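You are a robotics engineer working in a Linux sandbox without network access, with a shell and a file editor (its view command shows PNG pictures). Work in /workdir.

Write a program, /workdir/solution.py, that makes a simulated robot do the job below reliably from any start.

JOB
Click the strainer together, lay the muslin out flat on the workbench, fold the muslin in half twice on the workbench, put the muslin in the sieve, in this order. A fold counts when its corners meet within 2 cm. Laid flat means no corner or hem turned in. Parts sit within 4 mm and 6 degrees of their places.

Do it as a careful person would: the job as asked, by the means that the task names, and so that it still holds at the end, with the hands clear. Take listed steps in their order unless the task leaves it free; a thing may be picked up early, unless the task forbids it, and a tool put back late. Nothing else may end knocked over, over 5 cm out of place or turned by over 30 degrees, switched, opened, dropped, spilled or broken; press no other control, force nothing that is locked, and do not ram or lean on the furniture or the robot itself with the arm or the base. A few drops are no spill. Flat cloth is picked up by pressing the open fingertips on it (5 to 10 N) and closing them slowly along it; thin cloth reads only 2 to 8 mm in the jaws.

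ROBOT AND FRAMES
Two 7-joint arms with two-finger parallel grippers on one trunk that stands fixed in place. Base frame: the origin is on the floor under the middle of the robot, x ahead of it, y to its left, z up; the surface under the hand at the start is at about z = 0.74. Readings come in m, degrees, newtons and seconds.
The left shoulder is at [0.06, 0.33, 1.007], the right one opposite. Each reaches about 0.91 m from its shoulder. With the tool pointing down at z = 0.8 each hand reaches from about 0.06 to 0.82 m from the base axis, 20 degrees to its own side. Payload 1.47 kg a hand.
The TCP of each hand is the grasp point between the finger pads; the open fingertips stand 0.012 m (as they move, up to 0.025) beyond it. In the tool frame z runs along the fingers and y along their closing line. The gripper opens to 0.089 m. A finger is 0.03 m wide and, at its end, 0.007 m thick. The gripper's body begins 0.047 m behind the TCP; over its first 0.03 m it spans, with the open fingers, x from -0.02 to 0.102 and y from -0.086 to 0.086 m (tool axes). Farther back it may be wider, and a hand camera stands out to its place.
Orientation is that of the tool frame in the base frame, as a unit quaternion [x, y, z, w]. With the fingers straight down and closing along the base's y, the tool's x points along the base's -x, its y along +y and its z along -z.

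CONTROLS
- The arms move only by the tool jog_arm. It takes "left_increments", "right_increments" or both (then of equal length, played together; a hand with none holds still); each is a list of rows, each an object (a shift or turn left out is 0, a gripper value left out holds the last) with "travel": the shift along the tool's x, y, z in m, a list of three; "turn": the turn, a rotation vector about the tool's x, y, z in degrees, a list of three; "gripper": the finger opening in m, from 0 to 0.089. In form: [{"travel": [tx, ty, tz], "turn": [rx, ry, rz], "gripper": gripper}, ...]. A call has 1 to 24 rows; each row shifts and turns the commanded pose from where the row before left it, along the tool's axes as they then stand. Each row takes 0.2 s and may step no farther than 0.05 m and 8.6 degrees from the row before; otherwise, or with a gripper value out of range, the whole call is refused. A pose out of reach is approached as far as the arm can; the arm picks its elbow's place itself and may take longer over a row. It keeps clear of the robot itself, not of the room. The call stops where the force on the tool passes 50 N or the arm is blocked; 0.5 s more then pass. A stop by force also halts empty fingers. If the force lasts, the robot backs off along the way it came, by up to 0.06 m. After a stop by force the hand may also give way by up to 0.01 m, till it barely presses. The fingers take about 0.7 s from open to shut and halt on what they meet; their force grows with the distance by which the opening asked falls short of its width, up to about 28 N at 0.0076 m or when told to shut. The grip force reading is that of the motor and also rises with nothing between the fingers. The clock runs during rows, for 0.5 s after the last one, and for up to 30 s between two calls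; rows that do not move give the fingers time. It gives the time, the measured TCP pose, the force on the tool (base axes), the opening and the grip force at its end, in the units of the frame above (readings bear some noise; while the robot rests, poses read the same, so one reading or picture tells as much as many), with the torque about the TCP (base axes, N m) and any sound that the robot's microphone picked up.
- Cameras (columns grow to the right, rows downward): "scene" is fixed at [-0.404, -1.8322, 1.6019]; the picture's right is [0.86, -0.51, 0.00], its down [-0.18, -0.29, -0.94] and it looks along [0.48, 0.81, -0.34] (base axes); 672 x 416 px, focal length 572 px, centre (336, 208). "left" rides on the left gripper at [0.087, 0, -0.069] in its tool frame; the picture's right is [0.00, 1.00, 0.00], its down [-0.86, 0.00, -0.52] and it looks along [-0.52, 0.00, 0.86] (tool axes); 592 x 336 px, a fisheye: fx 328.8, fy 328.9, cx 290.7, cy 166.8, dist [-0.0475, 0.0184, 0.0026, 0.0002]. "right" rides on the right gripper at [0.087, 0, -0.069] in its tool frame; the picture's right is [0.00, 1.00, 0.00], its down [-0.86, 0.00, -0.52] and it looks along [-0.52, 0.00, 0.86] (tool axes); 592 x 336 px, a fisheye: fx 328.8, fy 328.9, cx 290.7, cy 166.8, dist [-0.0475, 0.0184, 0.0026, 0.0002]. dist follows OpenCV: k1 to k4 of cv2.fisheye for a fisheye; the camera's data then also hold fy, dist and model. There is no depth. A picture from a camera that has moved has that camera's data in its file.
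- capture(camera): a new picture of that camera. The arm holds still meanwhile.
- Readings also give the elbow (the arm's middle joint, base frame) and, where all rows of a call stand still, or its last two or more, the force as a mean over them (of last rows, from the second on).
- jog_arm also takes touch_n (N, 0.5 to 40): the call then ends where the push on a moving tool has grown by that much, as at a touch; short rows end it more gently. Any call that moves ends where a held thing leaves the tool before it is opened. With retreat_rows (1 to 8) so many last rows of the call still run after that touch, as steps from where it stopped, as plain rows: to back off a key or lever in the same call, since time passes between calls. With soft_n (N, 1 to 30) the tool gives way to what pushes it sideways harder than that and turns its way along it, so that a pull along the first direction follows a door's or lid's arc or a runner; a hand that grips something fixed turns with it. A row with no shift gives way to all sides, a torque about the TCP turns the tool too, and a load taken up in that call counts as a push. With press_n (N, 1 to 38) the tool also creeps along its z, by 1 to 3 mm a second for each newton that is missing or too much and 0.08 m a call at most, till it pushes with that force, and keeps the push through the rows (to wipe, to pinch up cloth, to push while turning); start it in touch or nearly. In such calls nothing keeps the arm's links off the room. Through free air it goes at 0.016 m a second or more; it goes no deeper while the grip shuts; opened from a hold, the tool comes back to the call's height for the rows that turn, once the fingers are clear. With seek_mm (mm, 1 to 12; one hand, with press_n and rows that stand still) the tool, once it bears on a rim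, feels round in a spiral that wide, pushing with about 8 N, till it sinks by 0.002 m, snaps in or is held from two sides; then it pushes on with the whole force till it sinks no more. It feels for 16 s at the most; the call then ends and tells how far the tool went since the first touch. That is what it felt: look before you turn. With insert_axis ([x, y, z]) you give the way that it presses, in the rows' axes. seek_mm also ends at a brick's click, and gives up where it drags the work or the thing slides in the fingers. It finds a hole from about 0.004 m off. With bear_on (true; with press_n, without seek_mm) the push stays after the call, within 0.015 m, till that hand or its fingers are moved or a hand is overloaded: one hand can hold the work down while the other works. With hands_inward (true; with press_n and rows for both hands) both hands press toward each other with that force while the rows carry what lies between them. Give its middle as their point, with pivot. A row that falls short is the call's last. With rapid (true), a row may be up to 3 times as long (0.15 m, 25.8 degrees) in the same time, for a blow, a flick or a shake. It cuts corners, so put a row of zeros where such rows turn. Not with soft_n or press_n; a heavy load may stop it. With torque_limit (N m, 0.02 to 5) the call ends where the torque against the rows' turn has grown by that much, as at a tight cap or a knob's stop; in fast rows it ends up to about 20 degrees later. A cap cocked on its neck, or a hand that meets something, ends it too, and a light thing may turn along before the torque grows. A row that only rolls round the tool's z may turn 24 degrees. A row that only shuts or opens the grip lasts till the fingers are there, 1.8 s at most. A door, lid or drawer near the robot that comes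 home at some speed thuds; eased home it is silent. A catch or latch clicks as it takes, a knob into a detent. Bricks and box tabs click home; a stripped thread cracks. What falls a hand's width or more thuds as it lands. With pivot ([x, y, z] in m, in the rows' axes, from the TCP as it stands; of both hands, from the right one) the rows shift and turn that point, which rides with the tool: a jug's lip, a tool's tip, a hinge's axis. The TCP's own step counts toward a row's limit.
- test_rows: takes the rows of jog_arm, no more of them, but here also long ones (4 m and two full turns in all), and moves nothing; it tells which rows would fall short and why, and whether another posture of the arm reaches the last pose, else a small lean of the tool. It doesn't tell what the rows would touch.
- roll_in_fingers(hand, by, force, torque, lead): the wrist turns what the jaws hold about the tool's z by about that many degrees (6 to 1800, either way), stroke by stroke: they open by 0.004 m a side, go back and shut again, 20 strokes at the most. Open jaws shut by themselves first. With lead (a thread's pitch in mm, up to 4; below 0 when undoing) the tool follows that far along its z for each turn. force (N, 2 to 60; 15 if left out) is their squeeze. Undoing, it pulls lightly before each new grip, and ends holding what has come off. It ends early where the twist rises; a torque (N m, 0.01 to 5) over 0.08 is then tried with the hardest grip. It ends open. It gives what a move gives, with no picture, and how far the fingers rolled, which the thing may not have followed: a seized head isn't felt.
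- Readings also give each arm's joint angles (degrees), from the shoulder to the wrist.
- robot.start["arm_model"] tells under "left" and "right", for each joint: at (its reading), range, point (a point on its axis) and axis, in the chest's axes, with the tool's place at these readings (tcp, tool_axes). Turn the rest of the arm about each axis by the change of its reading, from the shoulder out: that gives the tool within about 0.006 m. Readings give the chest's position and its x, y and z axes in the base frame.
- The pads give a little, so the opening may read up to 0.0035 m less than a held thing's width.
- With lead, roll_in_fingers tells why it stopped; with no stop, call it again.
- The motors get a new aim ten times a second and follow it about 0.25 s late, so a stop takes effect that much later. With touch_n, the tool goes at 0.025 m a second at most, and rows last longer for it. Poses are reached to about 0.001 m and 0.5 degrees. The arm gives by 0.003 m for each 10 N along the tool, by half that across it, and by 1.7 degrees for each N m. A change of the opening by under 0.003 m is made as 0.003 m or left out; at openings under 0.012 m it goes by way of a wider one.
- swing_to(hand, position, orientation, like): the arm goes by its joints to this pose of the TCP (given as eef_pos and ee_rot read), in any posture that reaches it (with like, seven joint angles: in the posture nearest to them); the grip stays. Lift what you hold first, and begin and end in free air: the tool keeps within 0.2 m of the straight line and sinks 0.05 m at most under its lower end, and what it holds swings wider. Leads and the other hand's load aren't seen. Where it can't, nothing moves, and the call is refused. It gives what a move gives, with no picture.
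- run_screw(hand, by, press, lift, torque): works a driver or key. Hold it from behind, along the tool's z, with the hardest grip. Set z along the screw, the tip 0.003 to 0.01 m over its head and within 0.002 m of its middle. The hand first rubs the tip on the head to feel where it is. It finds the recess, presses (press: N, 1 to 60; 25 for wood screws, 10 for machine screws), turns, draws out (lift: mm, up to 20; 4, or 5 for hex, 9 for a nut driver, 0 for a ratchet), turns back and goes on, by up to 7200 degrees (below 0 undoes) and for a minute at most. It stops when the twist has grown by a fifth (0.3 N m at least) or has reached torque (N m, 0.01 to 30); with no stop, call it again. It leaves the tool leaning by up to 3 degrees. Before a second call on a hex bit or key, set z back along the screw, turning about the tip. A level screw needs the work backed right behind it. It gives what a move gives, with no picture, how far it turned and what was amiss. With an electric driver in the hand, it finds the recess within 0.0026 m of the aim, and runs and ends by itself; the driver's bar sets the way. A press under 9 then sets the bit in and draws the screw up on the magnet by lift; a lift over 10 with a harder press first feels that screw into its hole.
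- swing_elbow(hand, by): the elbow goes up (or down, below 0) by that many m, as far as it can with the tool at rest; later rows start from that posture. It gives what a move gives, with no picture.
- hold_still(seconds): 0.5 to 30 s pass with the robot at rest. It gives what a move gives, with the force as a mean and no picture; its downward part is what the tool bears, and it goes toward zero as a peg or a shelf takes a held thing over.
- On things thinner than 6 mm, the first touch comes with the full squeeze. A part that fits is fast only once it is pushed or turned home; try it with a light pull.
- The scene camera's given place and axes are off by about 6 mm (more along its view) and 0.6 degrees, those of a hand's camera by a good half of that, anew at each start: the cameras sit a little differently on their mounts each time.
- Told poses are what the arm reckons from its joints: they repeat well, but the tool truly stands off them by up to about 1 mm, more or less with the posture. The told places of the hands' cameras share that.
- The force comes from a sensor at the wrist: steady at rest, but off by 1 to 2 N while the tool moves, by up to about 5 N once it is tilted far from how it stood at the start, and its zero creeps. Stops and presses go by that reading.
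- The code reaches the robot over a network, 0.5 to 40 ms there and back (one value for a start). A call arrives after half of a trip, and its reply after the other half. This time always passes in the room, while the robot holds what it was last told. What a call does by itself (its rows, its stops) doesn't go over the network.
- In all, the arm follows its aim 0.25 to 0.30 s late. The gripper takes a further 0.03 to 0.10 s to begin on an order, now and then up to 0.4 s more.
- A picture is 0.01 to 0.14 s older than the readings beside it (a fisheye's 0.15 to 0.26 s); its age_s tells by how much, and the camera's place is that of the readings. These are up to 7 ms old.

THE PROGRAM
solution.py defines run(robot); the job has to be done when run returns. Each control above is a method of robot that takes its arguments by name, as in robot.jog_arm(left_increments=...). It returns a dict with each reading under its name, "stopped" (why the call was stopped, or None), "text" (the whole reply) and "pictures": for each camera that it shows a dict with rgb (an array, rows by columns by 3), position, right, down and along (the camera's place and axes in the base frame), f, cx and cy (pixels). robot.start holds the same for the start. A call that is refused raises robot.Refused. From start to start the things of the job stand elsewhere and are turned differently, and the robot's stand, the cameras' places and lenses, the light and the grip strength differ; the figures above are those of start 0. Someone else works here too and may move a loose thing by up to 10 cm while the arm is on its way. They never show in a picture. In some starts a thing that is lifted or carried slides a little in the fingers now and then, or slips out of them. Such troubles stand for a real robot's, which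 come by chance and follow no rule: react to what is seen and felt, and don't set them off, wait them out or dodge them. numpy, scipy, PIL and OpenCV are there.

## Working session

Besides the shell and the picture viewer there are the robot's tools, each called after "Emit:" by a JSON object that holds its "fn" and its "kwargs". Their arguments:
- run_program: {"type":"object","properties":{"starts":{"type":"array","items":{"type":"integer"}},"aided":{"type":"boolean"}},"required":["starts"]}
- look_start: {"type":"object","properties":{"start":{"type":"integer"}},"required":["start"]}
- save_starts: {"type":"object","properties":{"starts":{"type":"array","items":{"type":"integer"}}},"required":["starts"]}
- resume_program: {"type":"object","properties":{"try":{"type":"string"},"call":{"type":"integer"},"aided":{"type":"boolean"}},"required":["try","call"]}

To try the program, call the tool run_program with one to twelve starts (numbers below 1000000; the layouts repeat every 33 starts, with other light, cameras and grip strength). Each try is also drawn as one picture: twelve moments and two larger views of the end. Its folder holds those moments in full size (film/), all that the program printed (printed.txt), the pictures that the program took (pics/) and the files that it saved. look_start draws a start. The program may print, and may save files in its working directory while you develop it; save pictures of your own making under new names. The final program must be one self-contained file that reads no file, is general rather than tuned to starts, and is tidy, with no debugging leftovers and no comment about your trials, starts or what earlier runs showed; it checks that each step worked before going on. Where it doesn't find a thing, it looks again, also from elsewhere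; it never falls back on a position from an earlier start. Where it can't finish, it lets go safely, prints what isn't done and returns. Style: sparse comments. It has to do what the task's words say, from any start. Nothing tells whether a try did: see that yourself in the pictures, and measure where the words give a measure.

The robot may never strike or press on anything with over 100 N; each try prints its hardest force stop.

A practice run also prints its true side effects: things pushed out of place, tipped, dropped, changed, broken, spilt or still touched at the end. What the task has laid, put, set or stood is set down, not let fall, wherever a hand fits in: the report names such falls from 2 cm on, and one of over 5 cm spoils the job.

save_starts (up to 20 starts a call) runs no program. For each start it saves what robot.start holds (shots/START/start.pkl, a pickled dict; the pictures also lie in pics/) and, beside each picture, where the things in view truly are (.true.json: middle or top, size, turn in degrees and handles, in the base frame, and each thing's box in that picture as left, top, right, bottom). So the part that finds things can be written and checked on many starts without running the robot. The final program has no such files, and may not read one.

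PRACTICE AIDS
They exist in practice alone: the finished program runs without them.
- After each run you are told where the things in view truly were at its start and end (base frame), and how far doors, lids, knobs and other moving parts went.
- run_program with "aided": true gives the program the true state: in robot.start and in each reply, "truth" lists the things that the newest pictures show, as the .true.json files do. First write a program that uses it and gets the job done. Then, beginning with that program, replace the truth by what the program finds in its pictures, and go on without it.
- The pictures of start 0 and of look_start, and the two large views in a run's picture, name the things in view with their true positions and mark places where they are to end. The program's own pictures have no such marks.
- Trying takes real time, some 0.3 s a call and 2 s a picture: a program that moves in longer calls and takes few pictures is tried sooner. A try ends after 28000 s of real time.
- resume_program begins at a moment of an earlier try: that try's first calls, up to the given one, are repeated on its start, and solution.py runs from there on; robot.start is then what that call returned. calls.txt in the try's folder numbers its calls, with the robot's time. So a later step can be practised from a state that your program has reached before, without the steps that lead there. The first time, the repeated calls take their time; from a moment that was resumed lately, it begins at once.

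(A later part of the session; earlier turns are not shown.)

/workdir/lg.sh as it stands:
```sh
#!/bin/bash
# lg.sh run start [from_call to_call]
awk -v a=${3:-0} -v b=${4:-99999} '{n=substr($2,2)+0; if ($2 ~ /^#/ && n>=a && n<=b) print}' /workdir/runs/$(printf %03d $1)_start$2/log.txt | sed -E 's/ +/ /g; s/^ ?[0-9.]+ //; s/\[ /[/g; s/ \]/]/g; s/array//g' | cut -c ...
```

```bash
cd /workdir; for s in 168 184 52; do echo == $s; ./lg.sh 83 $s | grep -E 'STATE|corners|hem|CLOTH look|free|PRINT' | cut -c1-210; done; cat cl.sh; ./cl.sh 83 168
```

```text
== 168
#41 free 0.0016
#108 refit [0.3548 0.3573 0.757] 0 1.67 free [0.3549 0.3573 0.7597] 0 1.86
#132 refit [0.5102 0.2366 0.79] 0 1.56 free [0.5102 0.2365 0.7911] 0 1.58
#154 refit [0.3587 0.2203 0.781] 0 1.61 free [0.3587 0.2202 0.7824] 0 1.61
#176 refit [0.4562 0.4638 0.79] 0 1.32 free [0.4561 0.4637 0.791] 0 1.32
#198 refit [0.3561 0.4393 0.751] 90 1.63 free [0.3562 0.4393 0.7522] 90 1.63
#296 CLOTH look [0.686 -0.317] [0.247 0.246] yaw -85.7 area 0.363 [32. 27. 73. 79.] [[806, -223, 741], [767, -337, 741], [693, -439, 765], [555, -245, 746]] top 0.802 ope
#296 STATE None
#296 corners [([798, -212], -136, 0.15), ([696, -440], 120, 0.09), ([780, -362], 102, 0.11), ([558, -244], -18, 0.27)]
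#310 CLOTH look [0.512 0.014] [0.31 0.241] yaw -83.8 area 0.457 [52. 68. 79. 4.] [[487, 154, 741], [624, 96, 742], [645, -123, 763], [399, -55, 747]] top 0.783 open 0.46 
#310 STATE None
#310 corners [([648, -122], 147, 0.05), ([480, 166], -125, 0.05), ([622, 110], -145, 0.09), ([400, -54], 36, 0.23), ([426, 140], -33, 0.36)]
#321 CLOTH look [0.535 0.012] [0.282 0.259] yaw -13.4 area 0.456 [44. 27. 21. 80.] [[482, 151, 741], [624, 96, 742], [645, -123, 763], [399, -55, 748]] top 0.783 open 0.4
#321 STATE None
#321 corners [([622, 110], -145, 0.09), ([648, -122], 147, 0.06), ([472, 160], -110, 0.09), ([400, -52], 34, 0.28), ([420, 132], -34, 0.37)]
#332 CLOTH look [0.536 0.011] [0.284 0.257] yaw -14.5 area 0.456 [42. 26. 24. 83.] [[482, 150, 741], [624, 96, 742], [645, -123, 763], [399, -55, 748]] top 0.783 open 0.4
#332 STATE None
#332 corners [([648, -122], 148, 0.05), ([622, 110], -145, 0.08), ([472, 160], -108, 0.07), ([400, -54], 36, 0.23)]
#343 CLOTH look [0.536 0.011] [0.284 0.257] yaw -14.5 area 0.455 [43. 28. 25. 83.] [[482, 149, 741], [624, 96, 742], [645, -123, 763], [399, -55, 748]] top 0.783 open 0.4
#343 STATE None
#343 corners [([648, -122], 147, 0.05), ([622, 110], -146, 0.09), ([474, 160], -111, 0.06), ([402, -54], 37, 0.29)]
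#354 CLOTH look [0.536 0.012] [0.285 0.258] yaw -14.8 area 0.457 [42. 26. 24. 85.] [[476, 153, 741], [624, 96, 742], [645, -123, 763], [399, -56, 748]] top 0.783 open 0.4
#354 STATE None
== 184
#41 free 0.0019
#108 refit [0.3608 0.4175 0.757] 0 1.62 free [0.3609 0.4174 0.7595] 0 1.82
#130 refit [0.4418 0.1674 0.781] 0 1.64 free [0.4418 0.1674 0.7818] 0 1.64
#154 refit [0.4 0.2555 0.79] 0 1.53 free [0.4 0.2555 0.7903] 0 1.54
#176 refit [0.4531 0.3311 0.79] 0 1.5 free [0.4531 0.3311 0.7907] 0 1.51
#198 refit [0.4439 0.4168 0.79] 0 1.39 free [0.4438 0.4168 0.7905] 0 1.38
#292 CLOTH look [0.705 -0.347] [0.244 0.213] yaw 26.6 area 0.318 [20. 21. 55. 70.] [[804, -274, 741], [767, -387, 741], [664, -486, 766], [572, -301, 742]] top 0.802 open
#292 STATE None
#292 corners [([798, -262], -125, 0.1), ([788, -416], 108, 0.11), ([666, -486], 102, 0.11), ([568, -314], -13, 0.26), ([812, -364], 175, 0.35)]
#306 CLOTH look [0.548 -0.01] [0.335 0.205] yaw -88.8 area 0.411 [8. 107. 59. 1.] [[467, 156, 741], [624, 7, 741], [651, -173, 761], [473, -101, 741]] top 0.78 open 0.41 
#306 STATE None
#306 corners [([654, -174], 138, 0.06), ([452, 156], -66, 0.19), ([642, 48], -153, 0.04), ([448, -108], 23, 0.2)]
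#317 CLOTH look [0.547 -0.007] [0.33 0.206] yaw -90.0 area 0.409 [21. 105. 60. 2.] [[480, 156, 741], [623, 8, 741], [647, -171, 761], [469, -93, 741]] top 0.781 open 0.41
#317 STATE None
#317 corners [([642, 50], -153, 0.04), ([470, 158], -83, 0.16), ([650, -170], 139, 0.06), ([444, -100], 22, 0.2)]
#328 CLOTH look [0.546 -0.008] [0.328 0.204] yaw -90.0 area 0.405 [20. 102. 61. 0.] [[479, 156, 741], [623, 8, 741], [646, -172, 761], [468, -91, 741]] top 0.78 open 0.42
#328 STATE None
#328 corners [([642, 50], -154, 0.04), ([648, -172], 136, 0.05), ([468, 156], -78, 0.16), ([444, -100], 24, 0.19)]
#339 CLOTH look [0.549 -0.008] [0.324 0.208] yaw 88.3 area 0.405 [1. 59. 100. 16.] [[481, 153, 741], [623, 8, 741], [645, -172, 761], [468, -91, 741]] top 0.78 open 0.42 
#339 STATE None
#339 corners [([642, 50], -153, 0.05), ([648, -172], 136, 0.05), ([470, 156], -83, 0.15), ([444, -100], 24, 0.19)]
#350 CLOTH look [0.545 -0.008] [0.324 0.206] yaw -90.0 area 0.406 [19. 100. 61. 0.] [[477, 155, 741], [622, 9, 741], [644, -170, 761], [468, -90, 741]] top 0.781 open 0.4
#350 STATE None
== 52
#41 free 0.0023
#108 refit [0.3605 0.4178 0.757] 0 1.7 free [0.3606 0.4177 0.7596] 0 1.82
#130 refit [0.4418 0.1679 0.781] 0 1.59 free [0.4418 0.168 0.7821] 0 1.62
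#152 refit [0.3997 0.2559 0.79] 0 1.52 free [0.3997 0.2559 0.7908] 0 1.54
#159 PRINT trying again: stopped in row 10 (left hand): the held thing left the tool; the commanded pose is now the measured one
#209 refit [0.4528 0.3316 0.79] 0 1.45 free [0.4527 0.3316 0.7911] 0 1.45
#231 refit [0.4438 0.4171 0.79] 0 1.28 free [0.4437 0.4173 0.7912] 0 1.31
#253 refit [0.4584 0.167 0.7509] 90 1.8 free [0.4585 0.167 0.7514] 90 1.8
#270 refit [0.4536 0.5339 0.751] 90 1.73 free [0.4537 0.5339 0.7523] 90 1.77
#364 CLOTH look [0.699 -0.367] [0.235 0.22] yaw 10.0 area 0.316 [42. 8. 67. 24.] [[804, -273, 741], [767, -387, 741], [657, -484, 766], [570, -277, 744]] top 0.802 open 0
#364 STATE None
#364 corners [([800, -264], -136, 0.14), ([572, -278], -40, 0.04), ([658, -486], 95, 0.1), ([778, -414], 95, 0.11), ([810, -366], 171, 0.39)]
#376 CLOTH look [0.92 -0.277] [0.196 0.102] yaw 0.0 area 0.091 [50. 32. 0. 0.] [[804, -273, 741], [767, -387, 741], [657, -484, 766], [570, -277, 744]] top 0.802 open 0.3
#381 CLOTH look [0.699 -0.369] [0.238 0.223] yaw 11.0 area 0.321 [42. 11. 68. 25.] [[804, -273, 741], [767, -387, 741], [657, -484, 766], [570, -277, 744]] top 0.802 open
#381 STATE None
#381 corners [([798, -264], -129, 0.17), ([658, -490], 97, 0.08), ([780, -416], 99, 0.11), ([572, -282], -40, 0.1), ([726, -258], -115, 0.44), ([812, -354], -178, 0.41)]
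#393 CLOTH look [0.92 -0.276] [0.196 0.1] yaw 0.0 area 0.089 [49. 32. 0. 0.] [[804, -273, 741], [767, -387, 741], [657, -484, 766], [570, -277, 744]] top 0.802 open 0.32 
#398 CLOTH look [0.68 -0.373] [0.266 0.226] yaw 7.8 area 0.338 [73. 27. 69. 19.] [[804, -273, 741], [767, -387, 741], [657, -484, 766], [570, -277, 744]] top 0.802 open 0
#398 STATE None
#398 corners [([548, -302], -21, 0.27), ([550, -400], 55, 0.11), ([800, -266], -134, 0.16), ([656, -490], 93, 0.06), ([780, -416], 99, 0.11), ([722, -256], -112, 0.41), (
#402 PRINT trying again: the fingers did not come down on the muslin
#432 CLOTH look [0.92 -0.276] [0.196 0.1] yaw 0.0 area 0.088 [49. 32. 0. 0.] [[804, -273, 741], [767, -387, 741], [658, -483, 766], [570, -277, 744]] top 0.802 open 0.32 
#437 CLOTH look [0.698 -0.368] [0.238 0.222] yaw 10.3 area 0.321 [44. 11. 67. 24.] [[804, -273, 741], [767, -387, 741], [658, -483, 766], [570, -277, 744]] top 0.802 open
#437 STATE None
#437 corners [([796, -262], -124, 0.16), ([660, -488], 100, 0.09), ([572, -282], -37, 0.13), ([782, -414], 103, 0.14), ([722, -256], -112, 0.42), ([812, -352], -177, 0.42
#449 CLOTH look [0.923 -0.275] [0.19 0.098] yaw 0.0 area 0.085 [45. 32. 0. 0.] [[804, -273, 741], [767, -387, 741], [658, -483, 766], [570, -277, 744]] top 0.802 open 0.3
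#455 CLOTH look [0.699 -0.368] [0.238 0.223] yaw 11.0 area 0.320 [43. 11. 68. 26.] [[804, -273, 741], [767, -387, 741], [658, -483, 766], [570, -277, 744]] top 0.802 open
#455 STATE None
#455 corners [([800, -266], -135, 0.16), ([658, -490], 96, 0.06), ([572, -282], -38, 0.11), ([782, -414], 103, 0.14), ([722, -256], -113, 0.41), ([812, -364], 176, 0.39)]
#467 CLOTH look [0.92 -0.277] [0.196 0.102] yaw 0.0 area 0.091 [50. 32. 0. 0.] [[804, -273, 741], [767, -387, 741], [658, -483, 766], [570, -277, 744]] top 0.802 open 0.3
#472 CLOTH look [0.698 -0.369] [0.238 0.223] yaw 10.8 area 0.320 [44. 12. 68. 25.] [[804, -273, 741], [767, -387, 741], [658, -483, 766], [570, -277, 744]] top 0.802 open
#472 STATE None
#!/bin/bash
# cl.sh run start [from to]: cloth log and pictures
W=240 ./lg.sh "$@" | grep -v ' \. [lr] '
python3 t19.py $1 $2 $(./lg.sh "$@" | awk '/CLOTH look/{print substr($1,2)} /CLOTH snap/{print "s" substr($1,2)}' | tail -${N:-12})
#14 CHECK basin [0.479 -0.274 0.758] err [-0.1 -0.6 0.] tilt 0/0 yaw -0.4 m 0.89 [3.3598 6.6992 -5.7265 -0.0175 -0.2801 -0.0244]
#38 rim 0.32 0.14
#38 rim 0.29 0.17
#38 CHECK tray [0.651 0.401 0.773] err [0.4 -0.8 -0.1] tilt 1/0 yaw -0.1 m 0.96
#38 front 0.3308835668977628 side -0.44925068376838617 board [0.5754 0.3518 0.74] -4.063074227295565
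#38 patch [0.6998 -0.307] 0.033068 0.0
#38 patch [0.9315 0.1167] 0.073116 0.12303736528256469
#38 CHECK plug [0.354 0.357 0.757] err [-0.6 0. 0.] tilt 0/0 m 1.83
#38 CHECK leg [0.355 0.439 0.751] err [-0.6 -0.5 -0.] tilt 90/90 m 1.66
#38 CHECK leg [0.511 0.236 0.79] err [0.6 0. 0.] tilt 0/0 m 1.64
#38 CHECK leg [0.456 0.464 0.79] err [0.4 -0.5 0.] tilt 0/0 m 1.45
#38 CHECK leg [0.359 0.22 0.781] err [-0.1 0.3 0.] tilt 0/0 m 1.19
#38 draped 3655 87
#41 free 0.0016
#42 CLOTH snap [[804, -223, 741], [767, -337, 741], [708, -437, 763], [589, -194, 777]] top 0.803 open 0.34 sides [120 118 271 220]
#44 CLOTH snap [[804, -223, 741], [767, -337, 741], [694, -437, 766], [586, -190, 786]] top 0.809 open 0.34 sides [120 126 270 225]
#47 before drag [-0.4718 2.547 0.] 0.975
#54 CLOTH snap [[806, -223, 741], [767, -337, 741], [687, -438, 765], [542, -212, 776]] top 0.803 open 0.35 sides [120 131 269 267]
#63 CLOTH snap [[806, -223, 741], [767, -337, 741], [694, -439, 765], [547, -194, 748]] top 0.802 open 0.38 sides [120 128 286 261]
#75 CHECK basin [0.429 -0.276 0.758] err [-1.1 -0.3 0.] tilt 0/0 yaw -0.2 m 0.98 [2.9024 6.9849 -5.8241 0.0031 -0.2542 0.1415]
#75 draped 0 0
#79 before drag [-0.6916 0.2167 0.] 0.925
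#100 CHECK basin [0.468 0.034 0.758] err [0.4 -0.1 0.] tilt 0/0 yaw -0.2 m 0.92 [0.9693 -0.024 0.5297 0.4005 0.4194 -0.023]
#100 CHECK basin [0.468 0.034 0.758] err [0.4 -0.1 0.] tilt 0/0 yaw -0.2 m 0.92
#108 refit [0.3548 0.3573 0.757] 0 1.67 free [0.3549 0.3573 0.7597] 0 1.86
#108 CHECK plug [0.355 0.357 0.757] err [-0.2 0.3 0.] tilt 0/0 m 1.67
#108 plan plug 0 [(([0.3548, 0.3573, 0.784]), 0, -75, 0), (([0.4684, 0.0339, 0.79]), 0, -120, 0)]
#111 before pick [0.7373 -1.181 0.] 0.7901234567901234
#114 picked 0.0108
#114 carry [[355, 357, 814], [406, 325, 828], [451, 291, 828], [484, 252, 896], [501, 208, 896], [503, 159, 841], [493, 105, 841], [474, 48, 843]]
#118 CHECK basin [0.469 0.034 0.758] err [0.7 -0.3 0.] tilt 0/0 yaw -0.4 m 0.76 watched at hover
#118 CHECK plug [0.468 0.033 0.815] err [-0.3 0.5 -0.4] tilt 0/1 m 0.00 in hand
#120 first stop [0.401 0.5482 7.8]
#122 !! ['heard: snap']
#122 pressed [1.901 0.0482 0.2] True
#132 refit [0.5102 0.2366 0.79] 0 1.56 free [0.5102 0.2365 0.7911] 0 1.58
#132 CHECK leg [0.51 0.237 0.79] err [0.2 0.6 0.] tilt 0/0 m 1.56
#132 plan leg 1 [(([0.5102, 0.2366, 0.808]), 0, 120, 0), (([0.3862, -0.0478, 0.805]), 0, 90, 0)]
#135 before pick [-0.3523 -0.4343 0.] 0.7217391304347827
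#138 picked 0.0216
#138 carry [[510, 237, 829], [494, 192, 828], [492, 141, 855], [501, 84, 824], [504, 31, 825], [479, -10, 824], [422, -37, 858]]
#142 CHECK basin [0.47 0.034 0.758] err [0.3 0.7 0.] tilt 0/0 yaw -0.2 m 0.81 watched at hover
#142 CHECK leg [0.387 -0.047 0.84] err [-0.4 -0.1 -0.2] tilt 0/0 m 0.00 in hand
#144 first stop [0.0761 -0.3818 1.1]
#146 !! ['heard: snap']
#146 pressed [0.7761 -1.4818 -0.1] True
#154 refit [0.3587 0.2203 0.781] 0 1.61 free [0.3587 0.2202 0.7824] 0 1.61
#154 CHECK leg [0.359 0.22 0.781] err [-0.3 0.3 0.] tilt 0/0 m 1.61
#154 plan leg 3 [(([0.3587, 0.2203, 0.799]), 0, 165, 0), (([0.552 , -0.0485, 0.805]), 0, 150, 0)]
#157 before pick [-0.1736 -0.2802 0.] 0.7232142857142857
#160 picked 0.022
#160 carry [[359, 220, 819], [426, 211, 820], [476, 188, 820], [500, 147, 855], [506, 93, 834], [511, 39, 824], [526, -9, 846], [552, -49, 857]]
#164 CHECK basin [0.471 0.033 0.758] err [0.1 1. 0.] tilt 0/0 yaw -0.1 m 0.67 watched at hover
#164 CHECK leg [0.553 -0.048 0.839] err [-0.4 -0.2 -0.7] tilt 0/0 m 0.00 in hand
#166 first stop [0.0596 0.176 1.]
#168 !! ['heard: snap']
#168 pressed [1.6596 -1.524 -0.2] True
#176 refit [0.4562 0.4638 0.79] 0 1.32 free [0.4561 0.4637 0.791] 0 1.32
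#176 CHECK leg [0.456 0.464 0.79] err [0.2 -0.2 0.] tilt 0/0 m 1.32
#176 plan leg 2 [(([0.4562, 0.4638, 0.808]), 0, 165, 0), (([0.3893, 0.1151, 0.805]), 0, 120, 0)]
#179 before pick [0.342 -0.6008 0.] 0.7522123893805309
#182 picked 0.0216
#182 carry [[456, 464, 842], [449, 417, 842], [453, 368, 842], [468, 317, 842], [485, 265, 842], [488, 217, 828], [465, 173, 855], [418, 134, 857]]
#186 CHECK basin [0.473 0.032 0.758] err [0.3 0.6 0.] tilt 0/0 yaw -0.1 m 0.91 watched at hover
#186 CHECK leg [0.391 0.116 0.84] err [-0.2 0.5 -0.1] tilt 0/0 m 0.00 in hand
#188 first stop [0.2449 -0.0942 1.5]
#190 !! ['heard: snap']
#190 pressed [2.0449 -1.0942 0.] True
#198 refit [0.3561 0.4393 0.751] 90 1.63 free [0.3562 0.4393 0.7522] 90 1.63
#198 CHECK leg [0.356 0.439 0.751] err [0.1 -0.7 -0.] tilt 90/90 m 1.63
#198 plan leg 4 [(([0.3454, 0.4398, 0.7714]), 24, -2, 0), (([0.5445, 0.0962, 0.7977]), 66, -122, 150)]
#201 before pick [1.6778 0.3197 0.] 0.8051948051948052
#204 picked 0.0216
#204 carry [[345, 440, 798], [378, 405, 813], [410, 369, 816], [439, 332, 820], [465, 293, 819], [488, 252, 818], [507, 210, 821], [523, 165, 849], [538, 120, 852]]
#208 CHECK basin [0.473 0.032 0.758] err [-1.7 1.6 0.] tilt 0/0 yaw -0.1 m 0.91 watched at hover
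#208 CHECK leg [0.557 0.114 0.839] err [0.5 -0.1 -0.9] tilt 0/1 m 0.00 in hand
#210 first stop [0.3456 0.7057 0.9572]
#212 !! ['heard: snap']
#212 pressed [0.3456 -0.1943 -0.6428] True
#218 !! ['left hand out of reach, approached as far as the arm can: row 11 (row 11: joint 3, 5 at its end (1 is at the shoulder); short by 0.011 m and 8.0 degre']
#226 CHECK basin [0.474 0.031 0.758] err [0.1 -0.1 0.] tilt 0/0 yaw 0.2 m 0.90
#236 CHECK tray [0.651 0.402 0.772] err [0.3 -0.3 -0.7] tilt 0/0 yaw -0.2 m 1.00
#236 CHECK basin [0.474 0.031 0.758] err [0.1 -0.1 0.] tilt 0/0 yaw 0.2 m 0.90
#239 before pick [0.067 1.8002 0.] 0.8472222222222222
#242 picked 0.0048
#242 carry [[759, 378, 818], [720, 347, 833], [683, 315, 835], [647, 282, 835], [615, 247, 843], [585, 211, 848], [560, 171, 858], [538, 130, 895], [519, 86, 900], [504, 40, 900], [491, -7, 900], [480, -55, 900]]
#247 CHECK basin [0.474 0.031 0.758] err [0.1 -0.1 0.] tilt 0/0 yaw 0.2 m 0.90 watched at hover
#247 CHECK tray [0.474 0.031 0.865] err [-0.6 0.3 1.2] tilt 0/1 yaw 0.5 m 0.00 in hand
#251 CHECK tray [0.474 0.03 0.863] err [-0.8 -0.7 -0.5] tilt 1/1 yaw 0.6 m 0.88 seen in hand
#253 tray stop [-0.1967 0.0787 0.8191]
#263 CHECK tray [0.475 0.03 0.84] err [0.7 0.4 -0.1] tilt 0/0 yaw 0.5 m 0.99
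#263 CHECK basin [0.474 0.031 0.758] err [0.1 -0.1 0.] tilt 0/0 yaw 0.2 m 0.90
#266 push_on True 0.0001 True
#274 CHECK tray [0.476 0.029 0.84] err [-0.2 -0.4 0.] tilt 0/0 yaw 0.1 m 1.00
#277 before drag [-1.6519 1.0415 0.] 0.9615384615384616
#290 CHECK tray [0.432 -0.361 0.84] err [-0.9 -0.4 0.] tilt 0/0 yaw -0.2 m 1.00
#296 CLOTH look [0.686 -0.317] [0.247 0.246] yaw -85.7 area 0.363 [32. 27. 73. 79.] [[806, -223, 741], [767, -337, 741], [693, -439, 765], [555, -245, 746]] top 0.802 open 0.37 sides [120 128 239 252]
#296 STATE None
#296 corners [([798, -212], -136, 0.15), ([696, -440], 120, 0.09), ([780, -362], 102, 0.11), ([558, -244], -18, 0.27)]
#310 CLOTH look [0.512 0.014] [0.31 0.241] yaw -83.8 area 0.457 [52. 68. 79. 4.] [[487, 154, 741], [624, 96, 742], [645, -123, 763], [399, -55, 747]] top 0.783 open 0.46 sides [149 221 256 227]
#310 STATE None
#310 corners [([648, -122], 147, 0.05), ([480, 166], -125, 0.05), ([622, 110], -145, 0.09), ([400, -54], 36, 0.23), ([426, 140], -33, 0.36)]
#321 CLOTH look [0.535 0.012] [0.282 0.259] yaw -13.4 area 0.456 [44. 27. 21. 80.] [[482, 151, 741], [624, 96, 742], [645, -123, 763], [399, -55, 748]] top 0.783 open 0.46 sides [152 221 256 222]
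#321 STATE None
#321 corners [([622, 110], -145, 0.09), ([648, -122], 147, 0.06), ([472, 160], -110, 0.09), ([400, -52], 34, 0.28), ([420, 132], -34, 0.37)]
#332 CLOTH look [0.536 0.011] [0.284 0.257] yaw -14.5 area 0.456 [42. 26. 24. 83.] [[482, 150, 741], [624, 96, 742], [645, -123, 763], [399, -55, 748]] top 0.783 open 0.45 sides [152 221 256 221]
#332 STATE None
#332 corners [([648, -122], 148, 0.05), ([622, 110], -145, 0.08), ([472, 160], -108, 0.07), ([400, -54], 36, 0.23)]
#343 CLOTH look [0.536 0.011] [0.284 0.257] yaw -14.5 area 0.455 [43. 28. 25. 83.] [[482, 149, 741], [624, 96, 742], [645, -123, 763], [399, -55, 748]] top 0.783 open 0.46 sides [152 221 256 220]
#343 STATE None
#343 corners [([648, -122], 147, 0.05), ([622, 110], -146, 0.09), ([474, 160], -111, 0.06), ([402, -54], 37, 0.29)]
#354 CLOTH look [0.536 0.012] [0.285 0.258] yaw -14.8 area 0.457 [42. 26. 24. 85.] [[476, 153, 741], [624, 96, 742], [645, -123, 763], [399, -56, 748]] top 0.783 open 0.46 sides [159 221 255 223]
#354 STATE None
#356 Traceback (most recent call last):
#356 END wall 915 cpu 31
```

View /workdir/tmp/a.png

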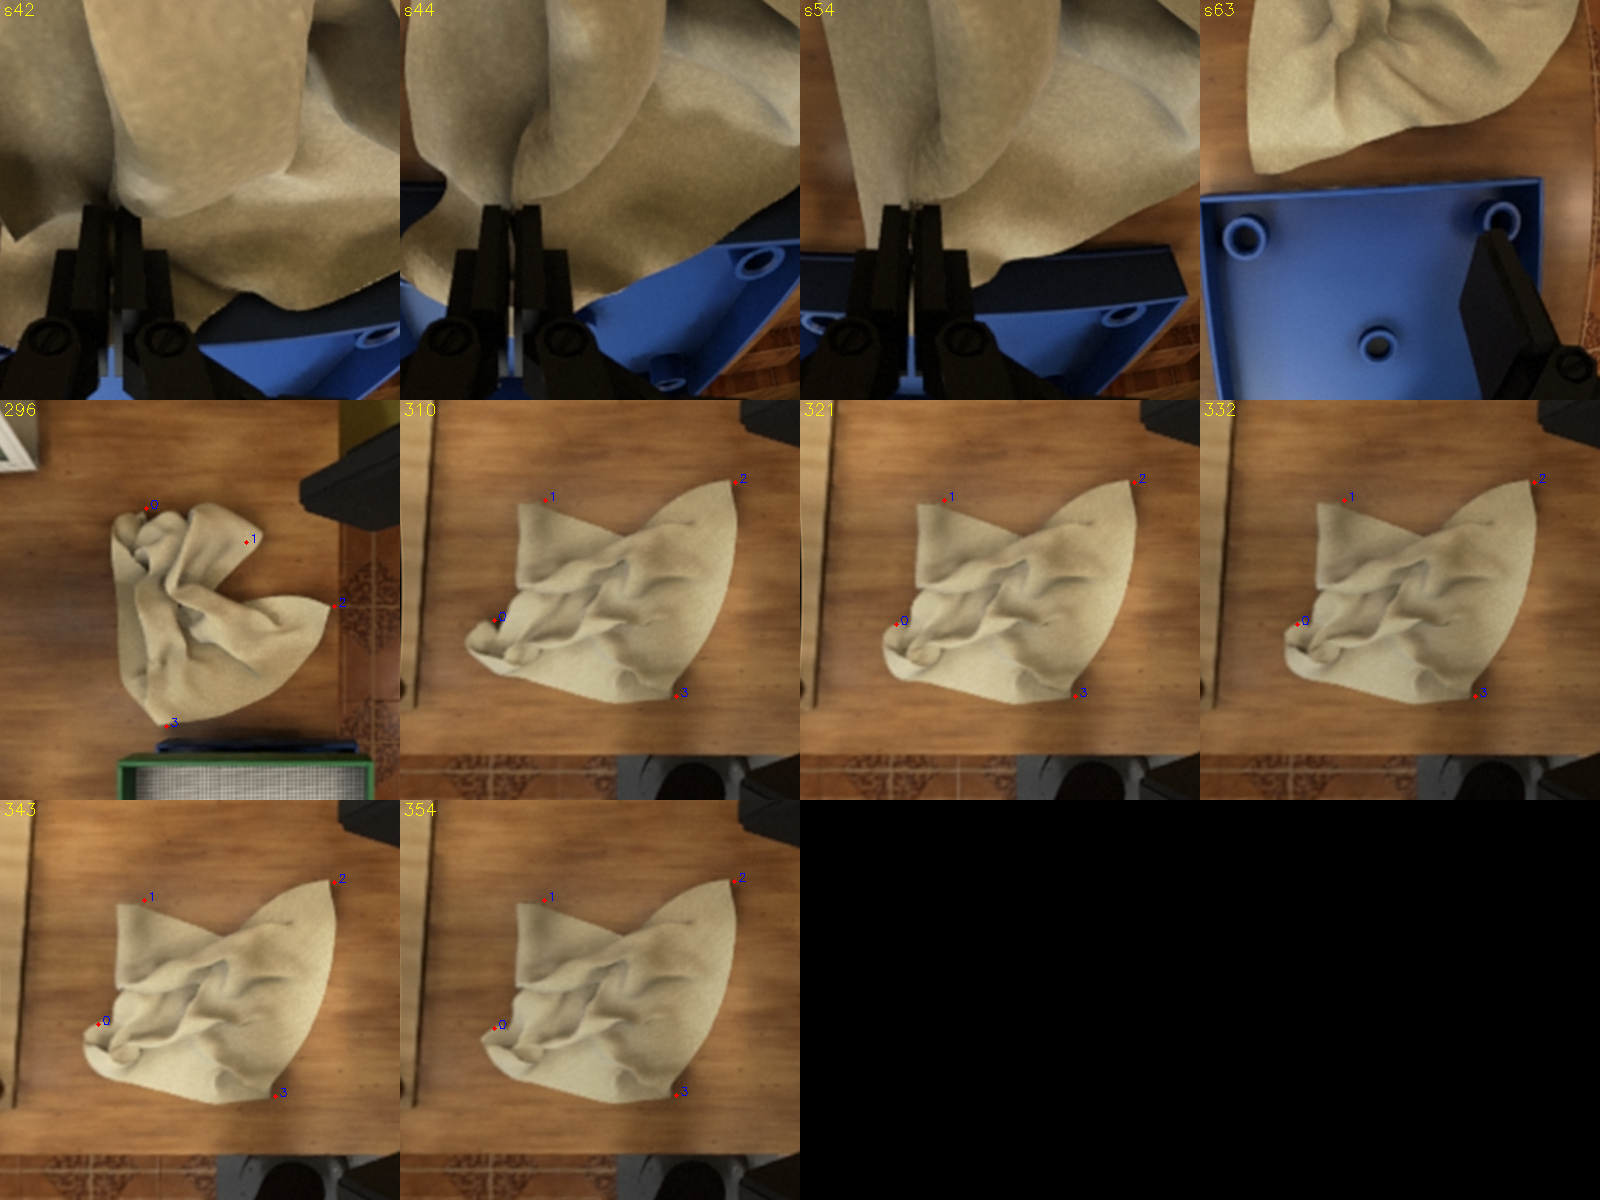

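```bash
cd /workdir && ./lg.sh 83 52 364 373 | cut -c1-120; ./lg.sh 83 36 | grep -E 'plan|PRINT|!!|picked|CHECK leg|pressed' | head -32 | cut -c1-150; python3 t19.py 83 52 364 376 398
```

```text
#364 CLOTH look [0.699 -0.367] [0.235 0.22] yaw 10.0 area 0.316 [42. 8. 67. 24.] [[804, -273, 741], [767, -387, 741], [6
#364 STATE None
#364 corners [([800, -264], -136, 0.14), ([572, -278], -40, 0.04), ([658, -486], 95, 0.1), ([778, -414], 95, 0.11), ([81
#365 . l [0.4207 0.3313 1.0718] [-21 -24 16 122 7 81 -7] F [-0.2, 0.4, 0.0] g 0.0889 0.1 
#365 . r [0.5788 -0.2901 0.9267] [-6 22 12 94 -3 76 7] F [-0.4, -0.2, 0.7] g 0.0 20.6 
#366 . r [0.5791 -0.291 0.8063] [-6 30 11 102 -5 60 8] F [-0.4, -0.1, 1.2] g 0.0 20.3 
#367 . r [0.5788 -0.2896 0.7801] [-5 33 10 103 -6 57 9] F [-0.6, 0.2, 1.2] g 0.0 20.5 {'touch_n': 4}
#368 . r [0.5796 -0.2899 0.7729] [-5 34 10 102 -6 56 9] F [-0.5, 0.1, 1.6] g 0.0 20.7 {'touch_n': 1.5}
#369 . r [0.512 -0.0288 0.7672] [18 38 16 99 -4 55 35] F [-0.1, -2.2, 5.2] g 0.0 20.7 {'press_n': 5}
#370 . r [0.4693 0.1406 0.7672] [35 52 17 74 -5 64 50] F [-1.0, -2.8, 6.4] g 0.0 20.6 {'press_n': 5}
#371 . r [0.4701 0.1406 0.8253] [34 47 18 73 -4 70 50] F [-0.7, 0.1, 0.7] g 0.0 20.9 
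#372 . l [0.4207 0.3313 1.0717] [-21 -24 16 122 7 81 -7] F [-0.2, 0.3, 0.1] g 0.0889 0.0 
#372 . r [0.4692 0.1403 0.9302] [35 42 18 63 -3 84 51] F [-0.5, -0.1, 1.0] g 0.0 20.8 
#373 . l [0.5196 0.1635 1.1313] [-5 -4 6 103 42 82 -96] F [-0.6, 0.5, -0.4] g 0.0889 0.1 
#373 . r [0.5208 -0.164 1.1305] [-11 -4 12 103 42 82 -96] F [-0.4, -0.6, -0.2] g 0.0889 0.0 
#38 CHECK leg [0.356 0.44 0.751] err [-0.4 -0.1 -0.] tilt 90/90 m 1.72
#38 CHECK leg [0.511 0.236 0.79] err [1. 0.5 0.] tilt 0/0 m 1.65
#38 CHECK leg [0.457 0.464 0.79] err [0.7 0.5 0.] tilt 0/0 m 1.49
#38 CHECK leg [0.638 -0.216 0.751] err [128. -451.7 -39.] tilt 90/0 m 1.34
#108 plan plug 0 [(([0.3556, 0.3575, 0.784]), 0, 150, 0), (([0.4673, 0.0322, 0.79]), 0, 105, 0)]
#114 picked 0.0107
#122 !! ['heard: snap']
#122 pressed [0.5684 -1.0291 -0.2] True
#130 CHECK leg [0.511 0.237 0.79] err [0.8 0.7 0.] tilt 0/0 m 1.60
#130 plan leg 1 [(([0.5108, 0.2367, 0.808]), 0, 120, 0), (([0.3853, -0.05 , 0.805]), 0, 75, 0)]
#136 picked 0.0215
#140 CHECK leg [0.386 -0.05 0.839] err [0.7 0.4 0.1] tilt 0/0 m 0.00 in hand
#144 !! ['heard: snap']
#144 pressed [0.3273 -0.0881 0.1] True
#154 CHECK leg [0.457 0.464 0.79] err [0.7 0.3 0.] tilt 0/0 m 1.36
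#154 plan leg 3 [(([0.4567, 0.4643, 0.808]), 0, -165, 0), (([0.5493, -0.0498, 0.805]), 0, 135, 0)]
#160 picked 0.0215
#165 CHECK leg [0.548 -0.05 0.838] err [1.3 -0.8 0.3] tilt 0/0 m 0.00 in hand
#169 !! ['heard: snap']
#169 pressed [1.6046 -2.0804 0.] True
#177 CHECK leg [0.357 0.44 0.751] err [0.6 -0.3 -0.] tilt 90/90 m 1.52
#177 plan leg 2 [(([0.3471, 0.44 , 0.7709]), 18, -2, 0), (([0.3708, 0.1004, 0.7966]), 72, -137, 30)]
#183 picked 0.0215
#185 !! ['heard: thud, thud']
#187 CHECK leg [0.386 0.114 0.838] err [0.4 -0.3 0.2] tilt 0/0 m 0.00 in hand
#191 !! ['heard: snap']
#191 pressed [0.0145 0.0834 0.7406] True
#193 PRINT trying again: no further part is seen within reach
#293 PRINT trying again: no further part is seen within reach
#392 PRINT trying again: no further part is seen within reach
#491 PRINT trying again: no further part is seen within reach
#590 PRINT trying again: no further part is seen within reach
```

View /workdir/tmp/a.png

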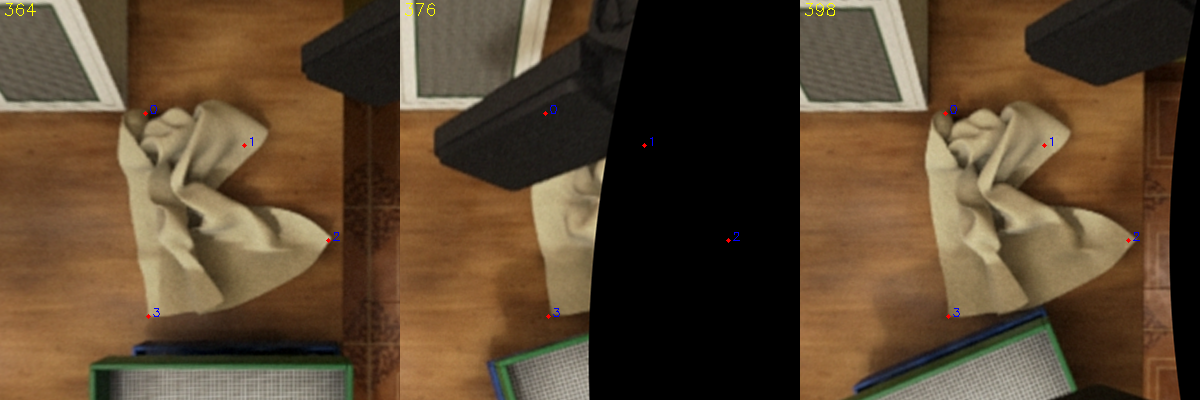

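```bash
cd /workdir && sed -n '/^def find_parts/,/^def refit_part/p' src/c_find.py; for d in runs/074_* runs/083_start3 runs/083_start19; do s=${d##*start}; n=$((10#${d:5:3})); echo "== $s $(./lg.sh $n $s | awk '/STATE None/{f++} f==1&&/press_n.: 5|touch_n.: 1.5/{printf "%s %s %s | ", $4,$5,$6} f>=1&&/CHECK tray/&&!g{g=1; t=$4" "$5" "$6} /CHECK tray/&&!f{b=$4" "$5} END{print " tray", b, "->", t, "None x" f}')"; done
```

```text
def find_parts(kind, views, blockers, floor):
    """All loose legs or plugs that the views show, the surest first."""
    found = []
    for z in (BENCH + 0.078, BENCH + 0.018) if kind is LEG else (BENCH + 0.018,):
        seen = agreed(top_views(views, 'plastic' if kind is LEG else 'red', z, blockers), 2)
        smooth = cv2.GaussianBlur(seen, (0, 0), 2.5)
        labels = ndimage.label(smooth > 0.1)[0]
        score = (smooth - 1.5 * cv2.GaussianBlur(seen, (0, 0), 14)) * (cv2.dilate(floor, disc(0.02)) < BENCH + 0.04)
        for xy in peaks(score, 0.12, 0.03, 8):
            blob = GRID[labels == sample(labels, np.round(cell_of(xy)))]
            if np.ptp(blob, axis=0).max() > 0.2 or any(norm(xyz(xy, z) - other.centre) < 0.025 for other in found):
                continue
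            if kind is PLUG:
                attitudes = [(tilt, a) for tilt in kind.rests for a in range(0, 360 if tilt else 1, 60)]
            elif z > BENCH + 0.05:
                attitudes = [(0, 0)]
            else:
                xy = blob.mean(0)
                along = heading(np.linalg.svd(blob - xy, full_matrices=False)[2][0])
                attitudes = [(90, along), (90, along + 180)]
            support = min(sample(floor, cell_of(xy)), BOARD)
            body = best_fit([resting(kind, xy, *attitude, support) for attitude in attitudes], views, blockers)
            if body.match > (0.55 if body.tilt < 1 else 0.85):
                found.append(body)
    found.sort(key=lambda body: -body.match)
    return [a for i, a in enumerate(found) if all(norm(a.centre - b.centre) > 0.02 for b in found[:i])]


def refit_part(part, views, blockers, supports):
== 167 [0.6441 -0.1274 0.7657] | [0.5472 0.1155 0.7658] | [0.5218 0.1783 0.7658] |  tray [0.48 -0.278 -> [0.481 -0.278 0.84] None x2
== 168 [0.5874 -0.2388 0.7691] | [0.5105 0.0103 0.7688] | [0.4705 0.1392 0.7688] |  tray [0.431 -0.361 ->  None x6
== 173 [0.5382 -0.2355 0.7684] | [0.4595 0.0188 0.7681] | [0.4214 0.1419 0.7683] |  tray [0.382 -0.36 -> [0.382 -0.36 0.84] None x2
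== 174 [0.4881 -0.2383 0.7685] | [0.4101 0.0189 0.7682] | [0.3722 0.1424 0.7683] |  tray [0.335 -0.362 -> [0.335 -0.359 0.84] None x2
== 176 [0.5358 -0.1845 0.7682] | [0.4483 0.0643 0.7678] | [0.4223 0.1401 0.7678] |  tray [0.382 -0.326 -> [0.382 -0.326 0.84] None x2
== 177 [0.5425 -0.1821 0.7655] | [0.4471 0.0636 0.7654] | [0.4175 0.139 0.7655] |  tray [0.379 -0.333 -> [0.379 -0.332 0.84] None x2
== 180 [0.5399 -0.3254 0.7686] | [0.4636 -0.072 0.768] | [0.4183 0.0821 0.7682] |  tray [0.383 -0.432 -> [0.383 -0.432 0.84] None x2
== 184 [0.6164 -0.3296 0.7665] | [0.5372 -0.0731 0.7662] | [0.47 0.1406 0.766] |  tray [0.434 -0.385 -> [0.431 -0.381 0.84] None x5
== 186 [0.6354 -0.2824 0.7681] | [0.564 -0.0309 0.7681] | [0.5175 0.1337 0.768] |  tray [0.481 -0.385 -> [0.48 -0.383 0.84] None x2
== 191 [0.61 -0.1126 0.7657] | [0.4859 0.1188 0.7654] | [0.4754 0.1388 0.7655] |  tray [0.436 -0.327 -> [0.436 -0.327 0.84] None x2
== 193 [0.5336 -0.2326 0.7686] | [0.4598 0.02 0.7683] | [0.4241 0.1416 0.7682] |  tray [0.382 -0.359 -> [0.382 -0.359 0.84] None x2
== 197 [0.4855 -0.1341 0.7684] | [0.3942 0.1128 0.768] | [0.3694 0.1782 0.768] |  tray [0.33 -0.277 -> [0.33 -0.277 0.84] None x2
== 3 [0.5625 -0.2019 0.7695] | [0.4939 0.0522 0.7692] | [0.4706 0.1409 0.7694] |  tray [0.434 -0.359 -> [0.433 -0.359 0.84] None x2
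== 19 [0.5754 -0.2953 0.7735] | [0.5106 -0.0371 0.7668] | [0.4658 0.1407 0.7668] |  tray [0.431 -0.385 -> [0.412 -0.341 0.84] None x3
```

```bash
cd /workdir && sed -n 1,219p src/b_view.py
```

```text
# ---------------------------------------------------------------- seeing

def ramp(x, low, high):
    return np.clip((x - low) / (high - low), 0, 1).astype(np.float32)


def sample(image, uv, outside=0.0):
    flat = np.reshape(uv, (-1, 2))
    values = ndimage.map_coordinates(image, [flat[:, 1], flat[:, 0]], order=1, cval=outside)
    return values.reshape(np.shape(uv)[:-1])


def fill_hull(image, points, value):
    hull = cv2.convexHull(np.round(np.clip(points, -4000, 4000) * 16).astype(np.int32))
    cv2.fillConvexPoly(image, hull, value, shift=4)


class Camera:
    """What has been learnt about a hand camera: its offset on the mount and how it renders the wood."""

    def __init__(self):
        self.offset = np.zeros(6)
        self.wood = None


class View:
    """A fisheye picture with its camera and the hand that took it."""

    def __init__(self, picture, camera, tcp, tool, opening):
        self.rgb = np.asarray(picture['rgb'], np.float32)
        self.camera, self.tcp, self.tool, self.opening = camera, tcp, tool, opening
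        self.told = np.array(picture['position'], float), np.array([picture[k] for k in ('right', 'down', 'along')]).T
        self.f = np.array([picture['f'], picture['fy']])
        self.c = np.array([picture['cx'], picture['cy']])
        self.lens = np.r_[np.array(picture['dist'])[::-1], 1]
        if camera.wood is None:
            camera.wood = self.wood_tint()

    def pose(self):
        p, R = self.told
        return p + R @ self.camera.offset[:3], R @ turn(self.camera.offset[3:])

    def project(self, points):
        p, R = self.pose()
        q = (np.asarray(points, float) - p) @ R
        r = np.maximum(norm(q[..., :2]), 1e-9)
        angle = np.minimum(np.arctan2(r, q[..., 2]), 1.6)
        return q[..., :2] * (angle * np.polyval(self.lens, angle ** 2) / r)[..., None] * self.f + self.c

    @cached_property
    def clear(self):
        """1 where the fingers do not hide the scene."""
        mask = np.zeros(self.rgb.shape[:2], np.float32)
        mask[2:-2, 2:-2] = 1
        inner, end = self.opening / 2 - 0.004, tip(self.opening)
        for side in (-1, 1):
            finger = np.r_[lattice([-0.017, 0.017], [side * inner, side * (inner + 0.015)], [end + 0.004]),
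                           lattice([-0.019, 0.019], [side * inner, side * (inner + 0.030)], [end - 0.060])]
            fill_hull(mask, self.project(finger @ self.tool.T + self.tcp), 0)
        return mask

    @cached_property
    def tint(self):
        """Blue against red, and green against both."""
        r, g, b = np.moveaxis(np.log(cv2.GaussianBlur(self.rgb, (0, 0), 0.7) + 6), 2, 0)
        return b - r, g - (r + b) / 2

    def wood_tint(self):
        pale, green = self.tint
        warm = (pale < -0.55) & (green > 0) & (green < 0.2) & (self.rgb[..., 0] > np.median(self.rgb[..., 0]))
        return np.median(pale[warm]), np.median(green[warm])

    @cached_property
    def pale(self):
        return self.tint[0] - self.camera.wood[0]

    @cached_property
    def greenish(self):
        return self.tint[1] - self.camera.wood[1]

    @cached_property
    def blue(self):
        return ramp(self.pale, 0.5, 1.3) * ramp(self.rgb[..., 2], 4, 14)

    @cached_property
    def green(self):
        return ramp(self.greenish + self.pale / 2, 0.15, 0.65) * ramp(self.greenish, 0.0, 0.12)

    @cached_property
    def red(self):
        return ramp(-self.greenish - self.pale / 2, 0.10, 0.60)

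    @cached_property
    def light(self):
        return cv2.GaussianBlur(self.rgb[..., 2], (0, 0), 0.7) / np.float32(np.percentile(self.rgb[..., 0], 75))

    @cached_property
    def white(self):
        return ramp(self.pale, 0, 0.9) * ramp(self.light, 0.1, 0.4) * ramp(-self.pale, -1.6, -1.1)

    @cached_property
    def plastic(self):
        return ramp(self.pale, 0.35, 0.70) * ramp(self.light, 0.3, 0.6) * ramp(-self.pale, -1.45, -1.15)

    @cached_property
    def tan(self):
        return ramp(self.pale, -0.1, 0.5)

    @cached_property
    def cloth(self):
        return ramp(self.pale + 2 * self.greenish, 0.15, 0.50)

    @cached_property
    def yellow(self):
        return self.greenish - self.pale / 2

    @cached_property
    def tone(self):
        return np.log(self.rgb[..., 1] + 6)

    @cached_property
    def detail(self):
        """The blue channel without its soft shadows."""
        level = np.log(cv2.GaussianBlur(self.rgb[..., 2], (0, 0), 0.8) + 10) + self.pale / 2
        return level - cv2.GaussianBlur(level, (0, 0), 3)

    def visible(self, blockers=()):
        mask = self.clear.copy()
        for body in blockers:
            for piece in body.kind.pieces:
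                points = body.place(piece)
                fill_hull(mask, self.project(((points[:, None] + points[::1 + len(points) // 9]) / 2).reshape(-1, 3)), 0)
        return cv2.erode(mask, np.ones((5, 5))) if blockers else mask

    def outline(self, body):
        """Points on the body's silhouette, in its own frame, and their outward normals in the picture."""
        eye, axes = self.pose()
        facing = turn(swing(axes[:, 2], unit(body.centre - eye))) @ axes

        def flat(points):
            q = (body.place(points) - eye) @ facing
            return q[:, :2] / np.maximum(q[:, 2:], 0.01) * self.f[0]

        rings = [p[cv2.convexHull(flat(p).astype(np.float32), returnPoints=False)[:, 0]] for p in body.kind.pieces]
        hulls = [flat(ring) for ring in rings]
        points, tangents = [], []
        for ring, hull in zip(rings, hulls):
            ends = np.cumsum(norm(np.roll(hull, -1, 0) - hull))
            at = np.interp(np.arange(0.5, ends[-1], max(2.0, ends[-1] / 160)), np.r_[0, ends], np.arange(len(ends) + 1))
            along = (np.roll(ring, -1, 0) - ring)[at.astype(int)]
            on = ring[at.astype(int)] + along * (at % 1)[:, None]
            keep = np.ones(len(on), bool)
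            for other in hulls:
                if other is not hull:
                    out = unit(np.roll(other, -1, 0) - other)[:, ::-1] * [1, -1]
                    keep &= ((flat(on)[:, None] - other) * out).sum(2).max(1) > 1.0
            points.append(on[keep])
            tangents.append(unit(along[keep]))
        points, tangents = np.concatenate(points), np.concatenate(tangents)
        along = self.project(body.place(points + tangents * 1e-4)) - self.project(body.place(points))
        return points, unit(along)[:, ::-1] * [1, -1]


def find_edges(view, colour, visible, uv, normals, reach):
    """Along each normal: how far off the colour ends, how clearly, and whether that is in sight."""
    steps = np.arange(-reach - 4, reach + 4.1, 0.5)
    line = uv[:, None] + normals[:, None] * steps[:, None]

    def slope(image, width):
        return ndimage.gaussian_filter1d(sample(image, line), width, axis=1, order=1, mode='nearest')

    fall = np.maximum(-slope(getattr(view, colour), 3.0) * 9, 0)
    sharp = norm(np.stack([slope(view.rgb[..., k], 1.3) for k in range(3)], -1)) * np.minimum(fall, 0.5)
    best = (sharp * np.exp(-0.5 * (steps / reach) ** 2))[:, 7:-7].argmax(1) + 7
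    rows = np.arange(len(uv))
    a, b, c = (sharp[rows, best + k] for k in (-1, 0, 1))
    offset = steps[best] + 0.5 * np.clip((c - a) / np.maximum(4 * b - 2 * a - 2 * c, 1e-6), -1, 1)
    near = np.abs(steps - offset[:, None] / 2) < np.abs(offset[:, None]) / 2 + 3
    return offset, fall[rows, best], (sample(visible, line) > 0.99).all(1, where=near)


def fit(body, views, freedom='xyzuvw', reaches=(10, 5, 2.5, 2), blockers=(), calibrate=False):
    """Moves the body (x, y, z: shifts; u, v, w: turns) till its silhouette lies on the edges in all views."""
    scale = np.array([0.001, 0.001, 0.001, 1, 1, 1])
    free = ['xyzuvw'.index(k) for k in freedom] + list(range(6, 13 if calibrate else 7))
    stiffness = np.array([0.05] * 6 + [4, 0.5, 0.5, 0.5, 5, 5, 5])[free]
    masks = [view.visible(blockers) for view in views]
    camera = views[0].camera
    for reach in reaches:
        pairs, weights, seen = [], [], 0
        for view, mask in zip(views, masks):
            points, normals = view.outline(body)
            uv = view.project(body.place(points))
            offset, strength, shown = find_edges(view, body.kind.colour, mask, uv, normals, reach)
            good = shown & (strength > 0.08)
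            seen += shown.sum()
            pairs.append((view, points[good], normals[good], (uv + normals * offset[:, None])[good]))
            weights.extend(np.minimum(strength[good] / 0.4, 1))
        if len(weights) < 12:
            return Body(body.kind, body.p, body.R)

        def misfit(x):
            camera.offset = x[7:] * scale
            moved = body.moved(x[:3] * 0.001, x[3:6])
            return np.concatenate([((v.project(moved.place(p)) - e) * n).sum(1) for v, p, n, e in pairs]) + x[6]

        x = np.r_[np.zeros(7), camera.offset / scale]
        errors = misfit(x)
        J = np.array([misfit(x + np.eye(13)[k] * 0.01) - errors for k in free]).T / 0.01
        for _ in range(6):
            w = weights / np.hypot(1, errors / (reach / 3))
            x[free] -= np.linalg.lstsq(np.r_[J * w[:, None], np.diag(stiffness)],
                                       np.r_[errors * w, x[free] * stiffness], rcond=None)[0]
            errors = misfit(x)
        body = body.moved(x[:3] * 0.001, x[3:6])
        body.match = (np.abs(errors) < 1.2).sum() / seen
    return body
```

```bash
cd /workdir && cat t19.py; ls runs/083_start36/cap_0[0-3]* | xargs -n1 basename | tr '\n' ' '; ./lg.sh 83 36 | grep patch
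```

```text
# top views of cloth looks:  t19.py run start id_of_right_picture...   (s<id> = scene picture, r<id> raw)
import sys
from vt import *
n,s=map(int,sys.argv[1:3]); r=Run.__new__(Run)
r.d=sorted(glob.glob('/workdir/runs/%03d_start%d'%(n,s)))[0]; r.cam={h:Camera() for h in HANDS}
r.files={int(os.path.basename(f).split('_')[1]):f for f in glob.glob(r.d+'/cap_*.pkl')}
ims=[]; P=400
for a in sys.argv[3:]:
    if a[0] in 'sr':
        p,st=pickle.load(open(r.files[int(a[1:])],'rb')); im=np.array(p['rgb'])[...,::-1].astype(np.uint8)
        im=im[40:340,200:500] if a[0]=='s' else im[:,128:464]
        ims.append(label(cv2.resize(im,(P,P),interpolation=cv2.INTER_CUBIC),a)); continue
    v=r.view(int(a)); t=[t for t in v.truth if t['name']=='muslin']
    c=np.array(t[0]['centre']) if t else v.pose()[0]+v.pose()[1][:,2]*(v.pose()[0][2]-BENCH)/-v.pose()[1][2,2]
    k=0.46/P; ij=np.moveaxis(np.mgrid[:P,:P],0,-1); uv=v.project(xyz(c[:2]-(ij-P/2)*k,BENCH+0.002)).astype(np.float32)
    im=cv2.remap(v.rgb[...,::-1].astype(np.uint8),uv[...,0],uv[...,1],cv2.INTER_CUBIC)
    for i,q in enumerate(t[0]['own_corners'] if t else []):
        x,y=((c[:2]-q[:2])/k+P/2).astype(int)[::-1]; cv2.circle(im,(int(x),int(y)),2,(0,0,255),-1); cv2.putText(im,str(i),(int(x)+4,int(y)),0,0.4,(255,0,0),1)
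    ims.append(label(im,a))
W=min(len(ims),4 if len(ims)!=6 and len(ims)!=5 else 3)
while len(ims)%W: ims.append(ims[0]*0)
cv2.imwrite('tmp/a.png',np.vstack([np.hstack(ims[i:i+W]) for i in range(0,len(ims),W)]))
cap_005_right.pkl cap_008_right.pkl cap_011_right.pkl cap_014_right.pkl cap_017_right.pkl cap_020_left.pkl cap_023_left.pkl cap_026_left.pkl cap_029_left.pkl cap_032_left.pkl cap_035_left.pkl cap_038_left.pkl #38 patch [0.699 -0.3075] 0.031716 0.0
#38 patch [0.933 0.1175] 0.07138 0.12014569907537125
```

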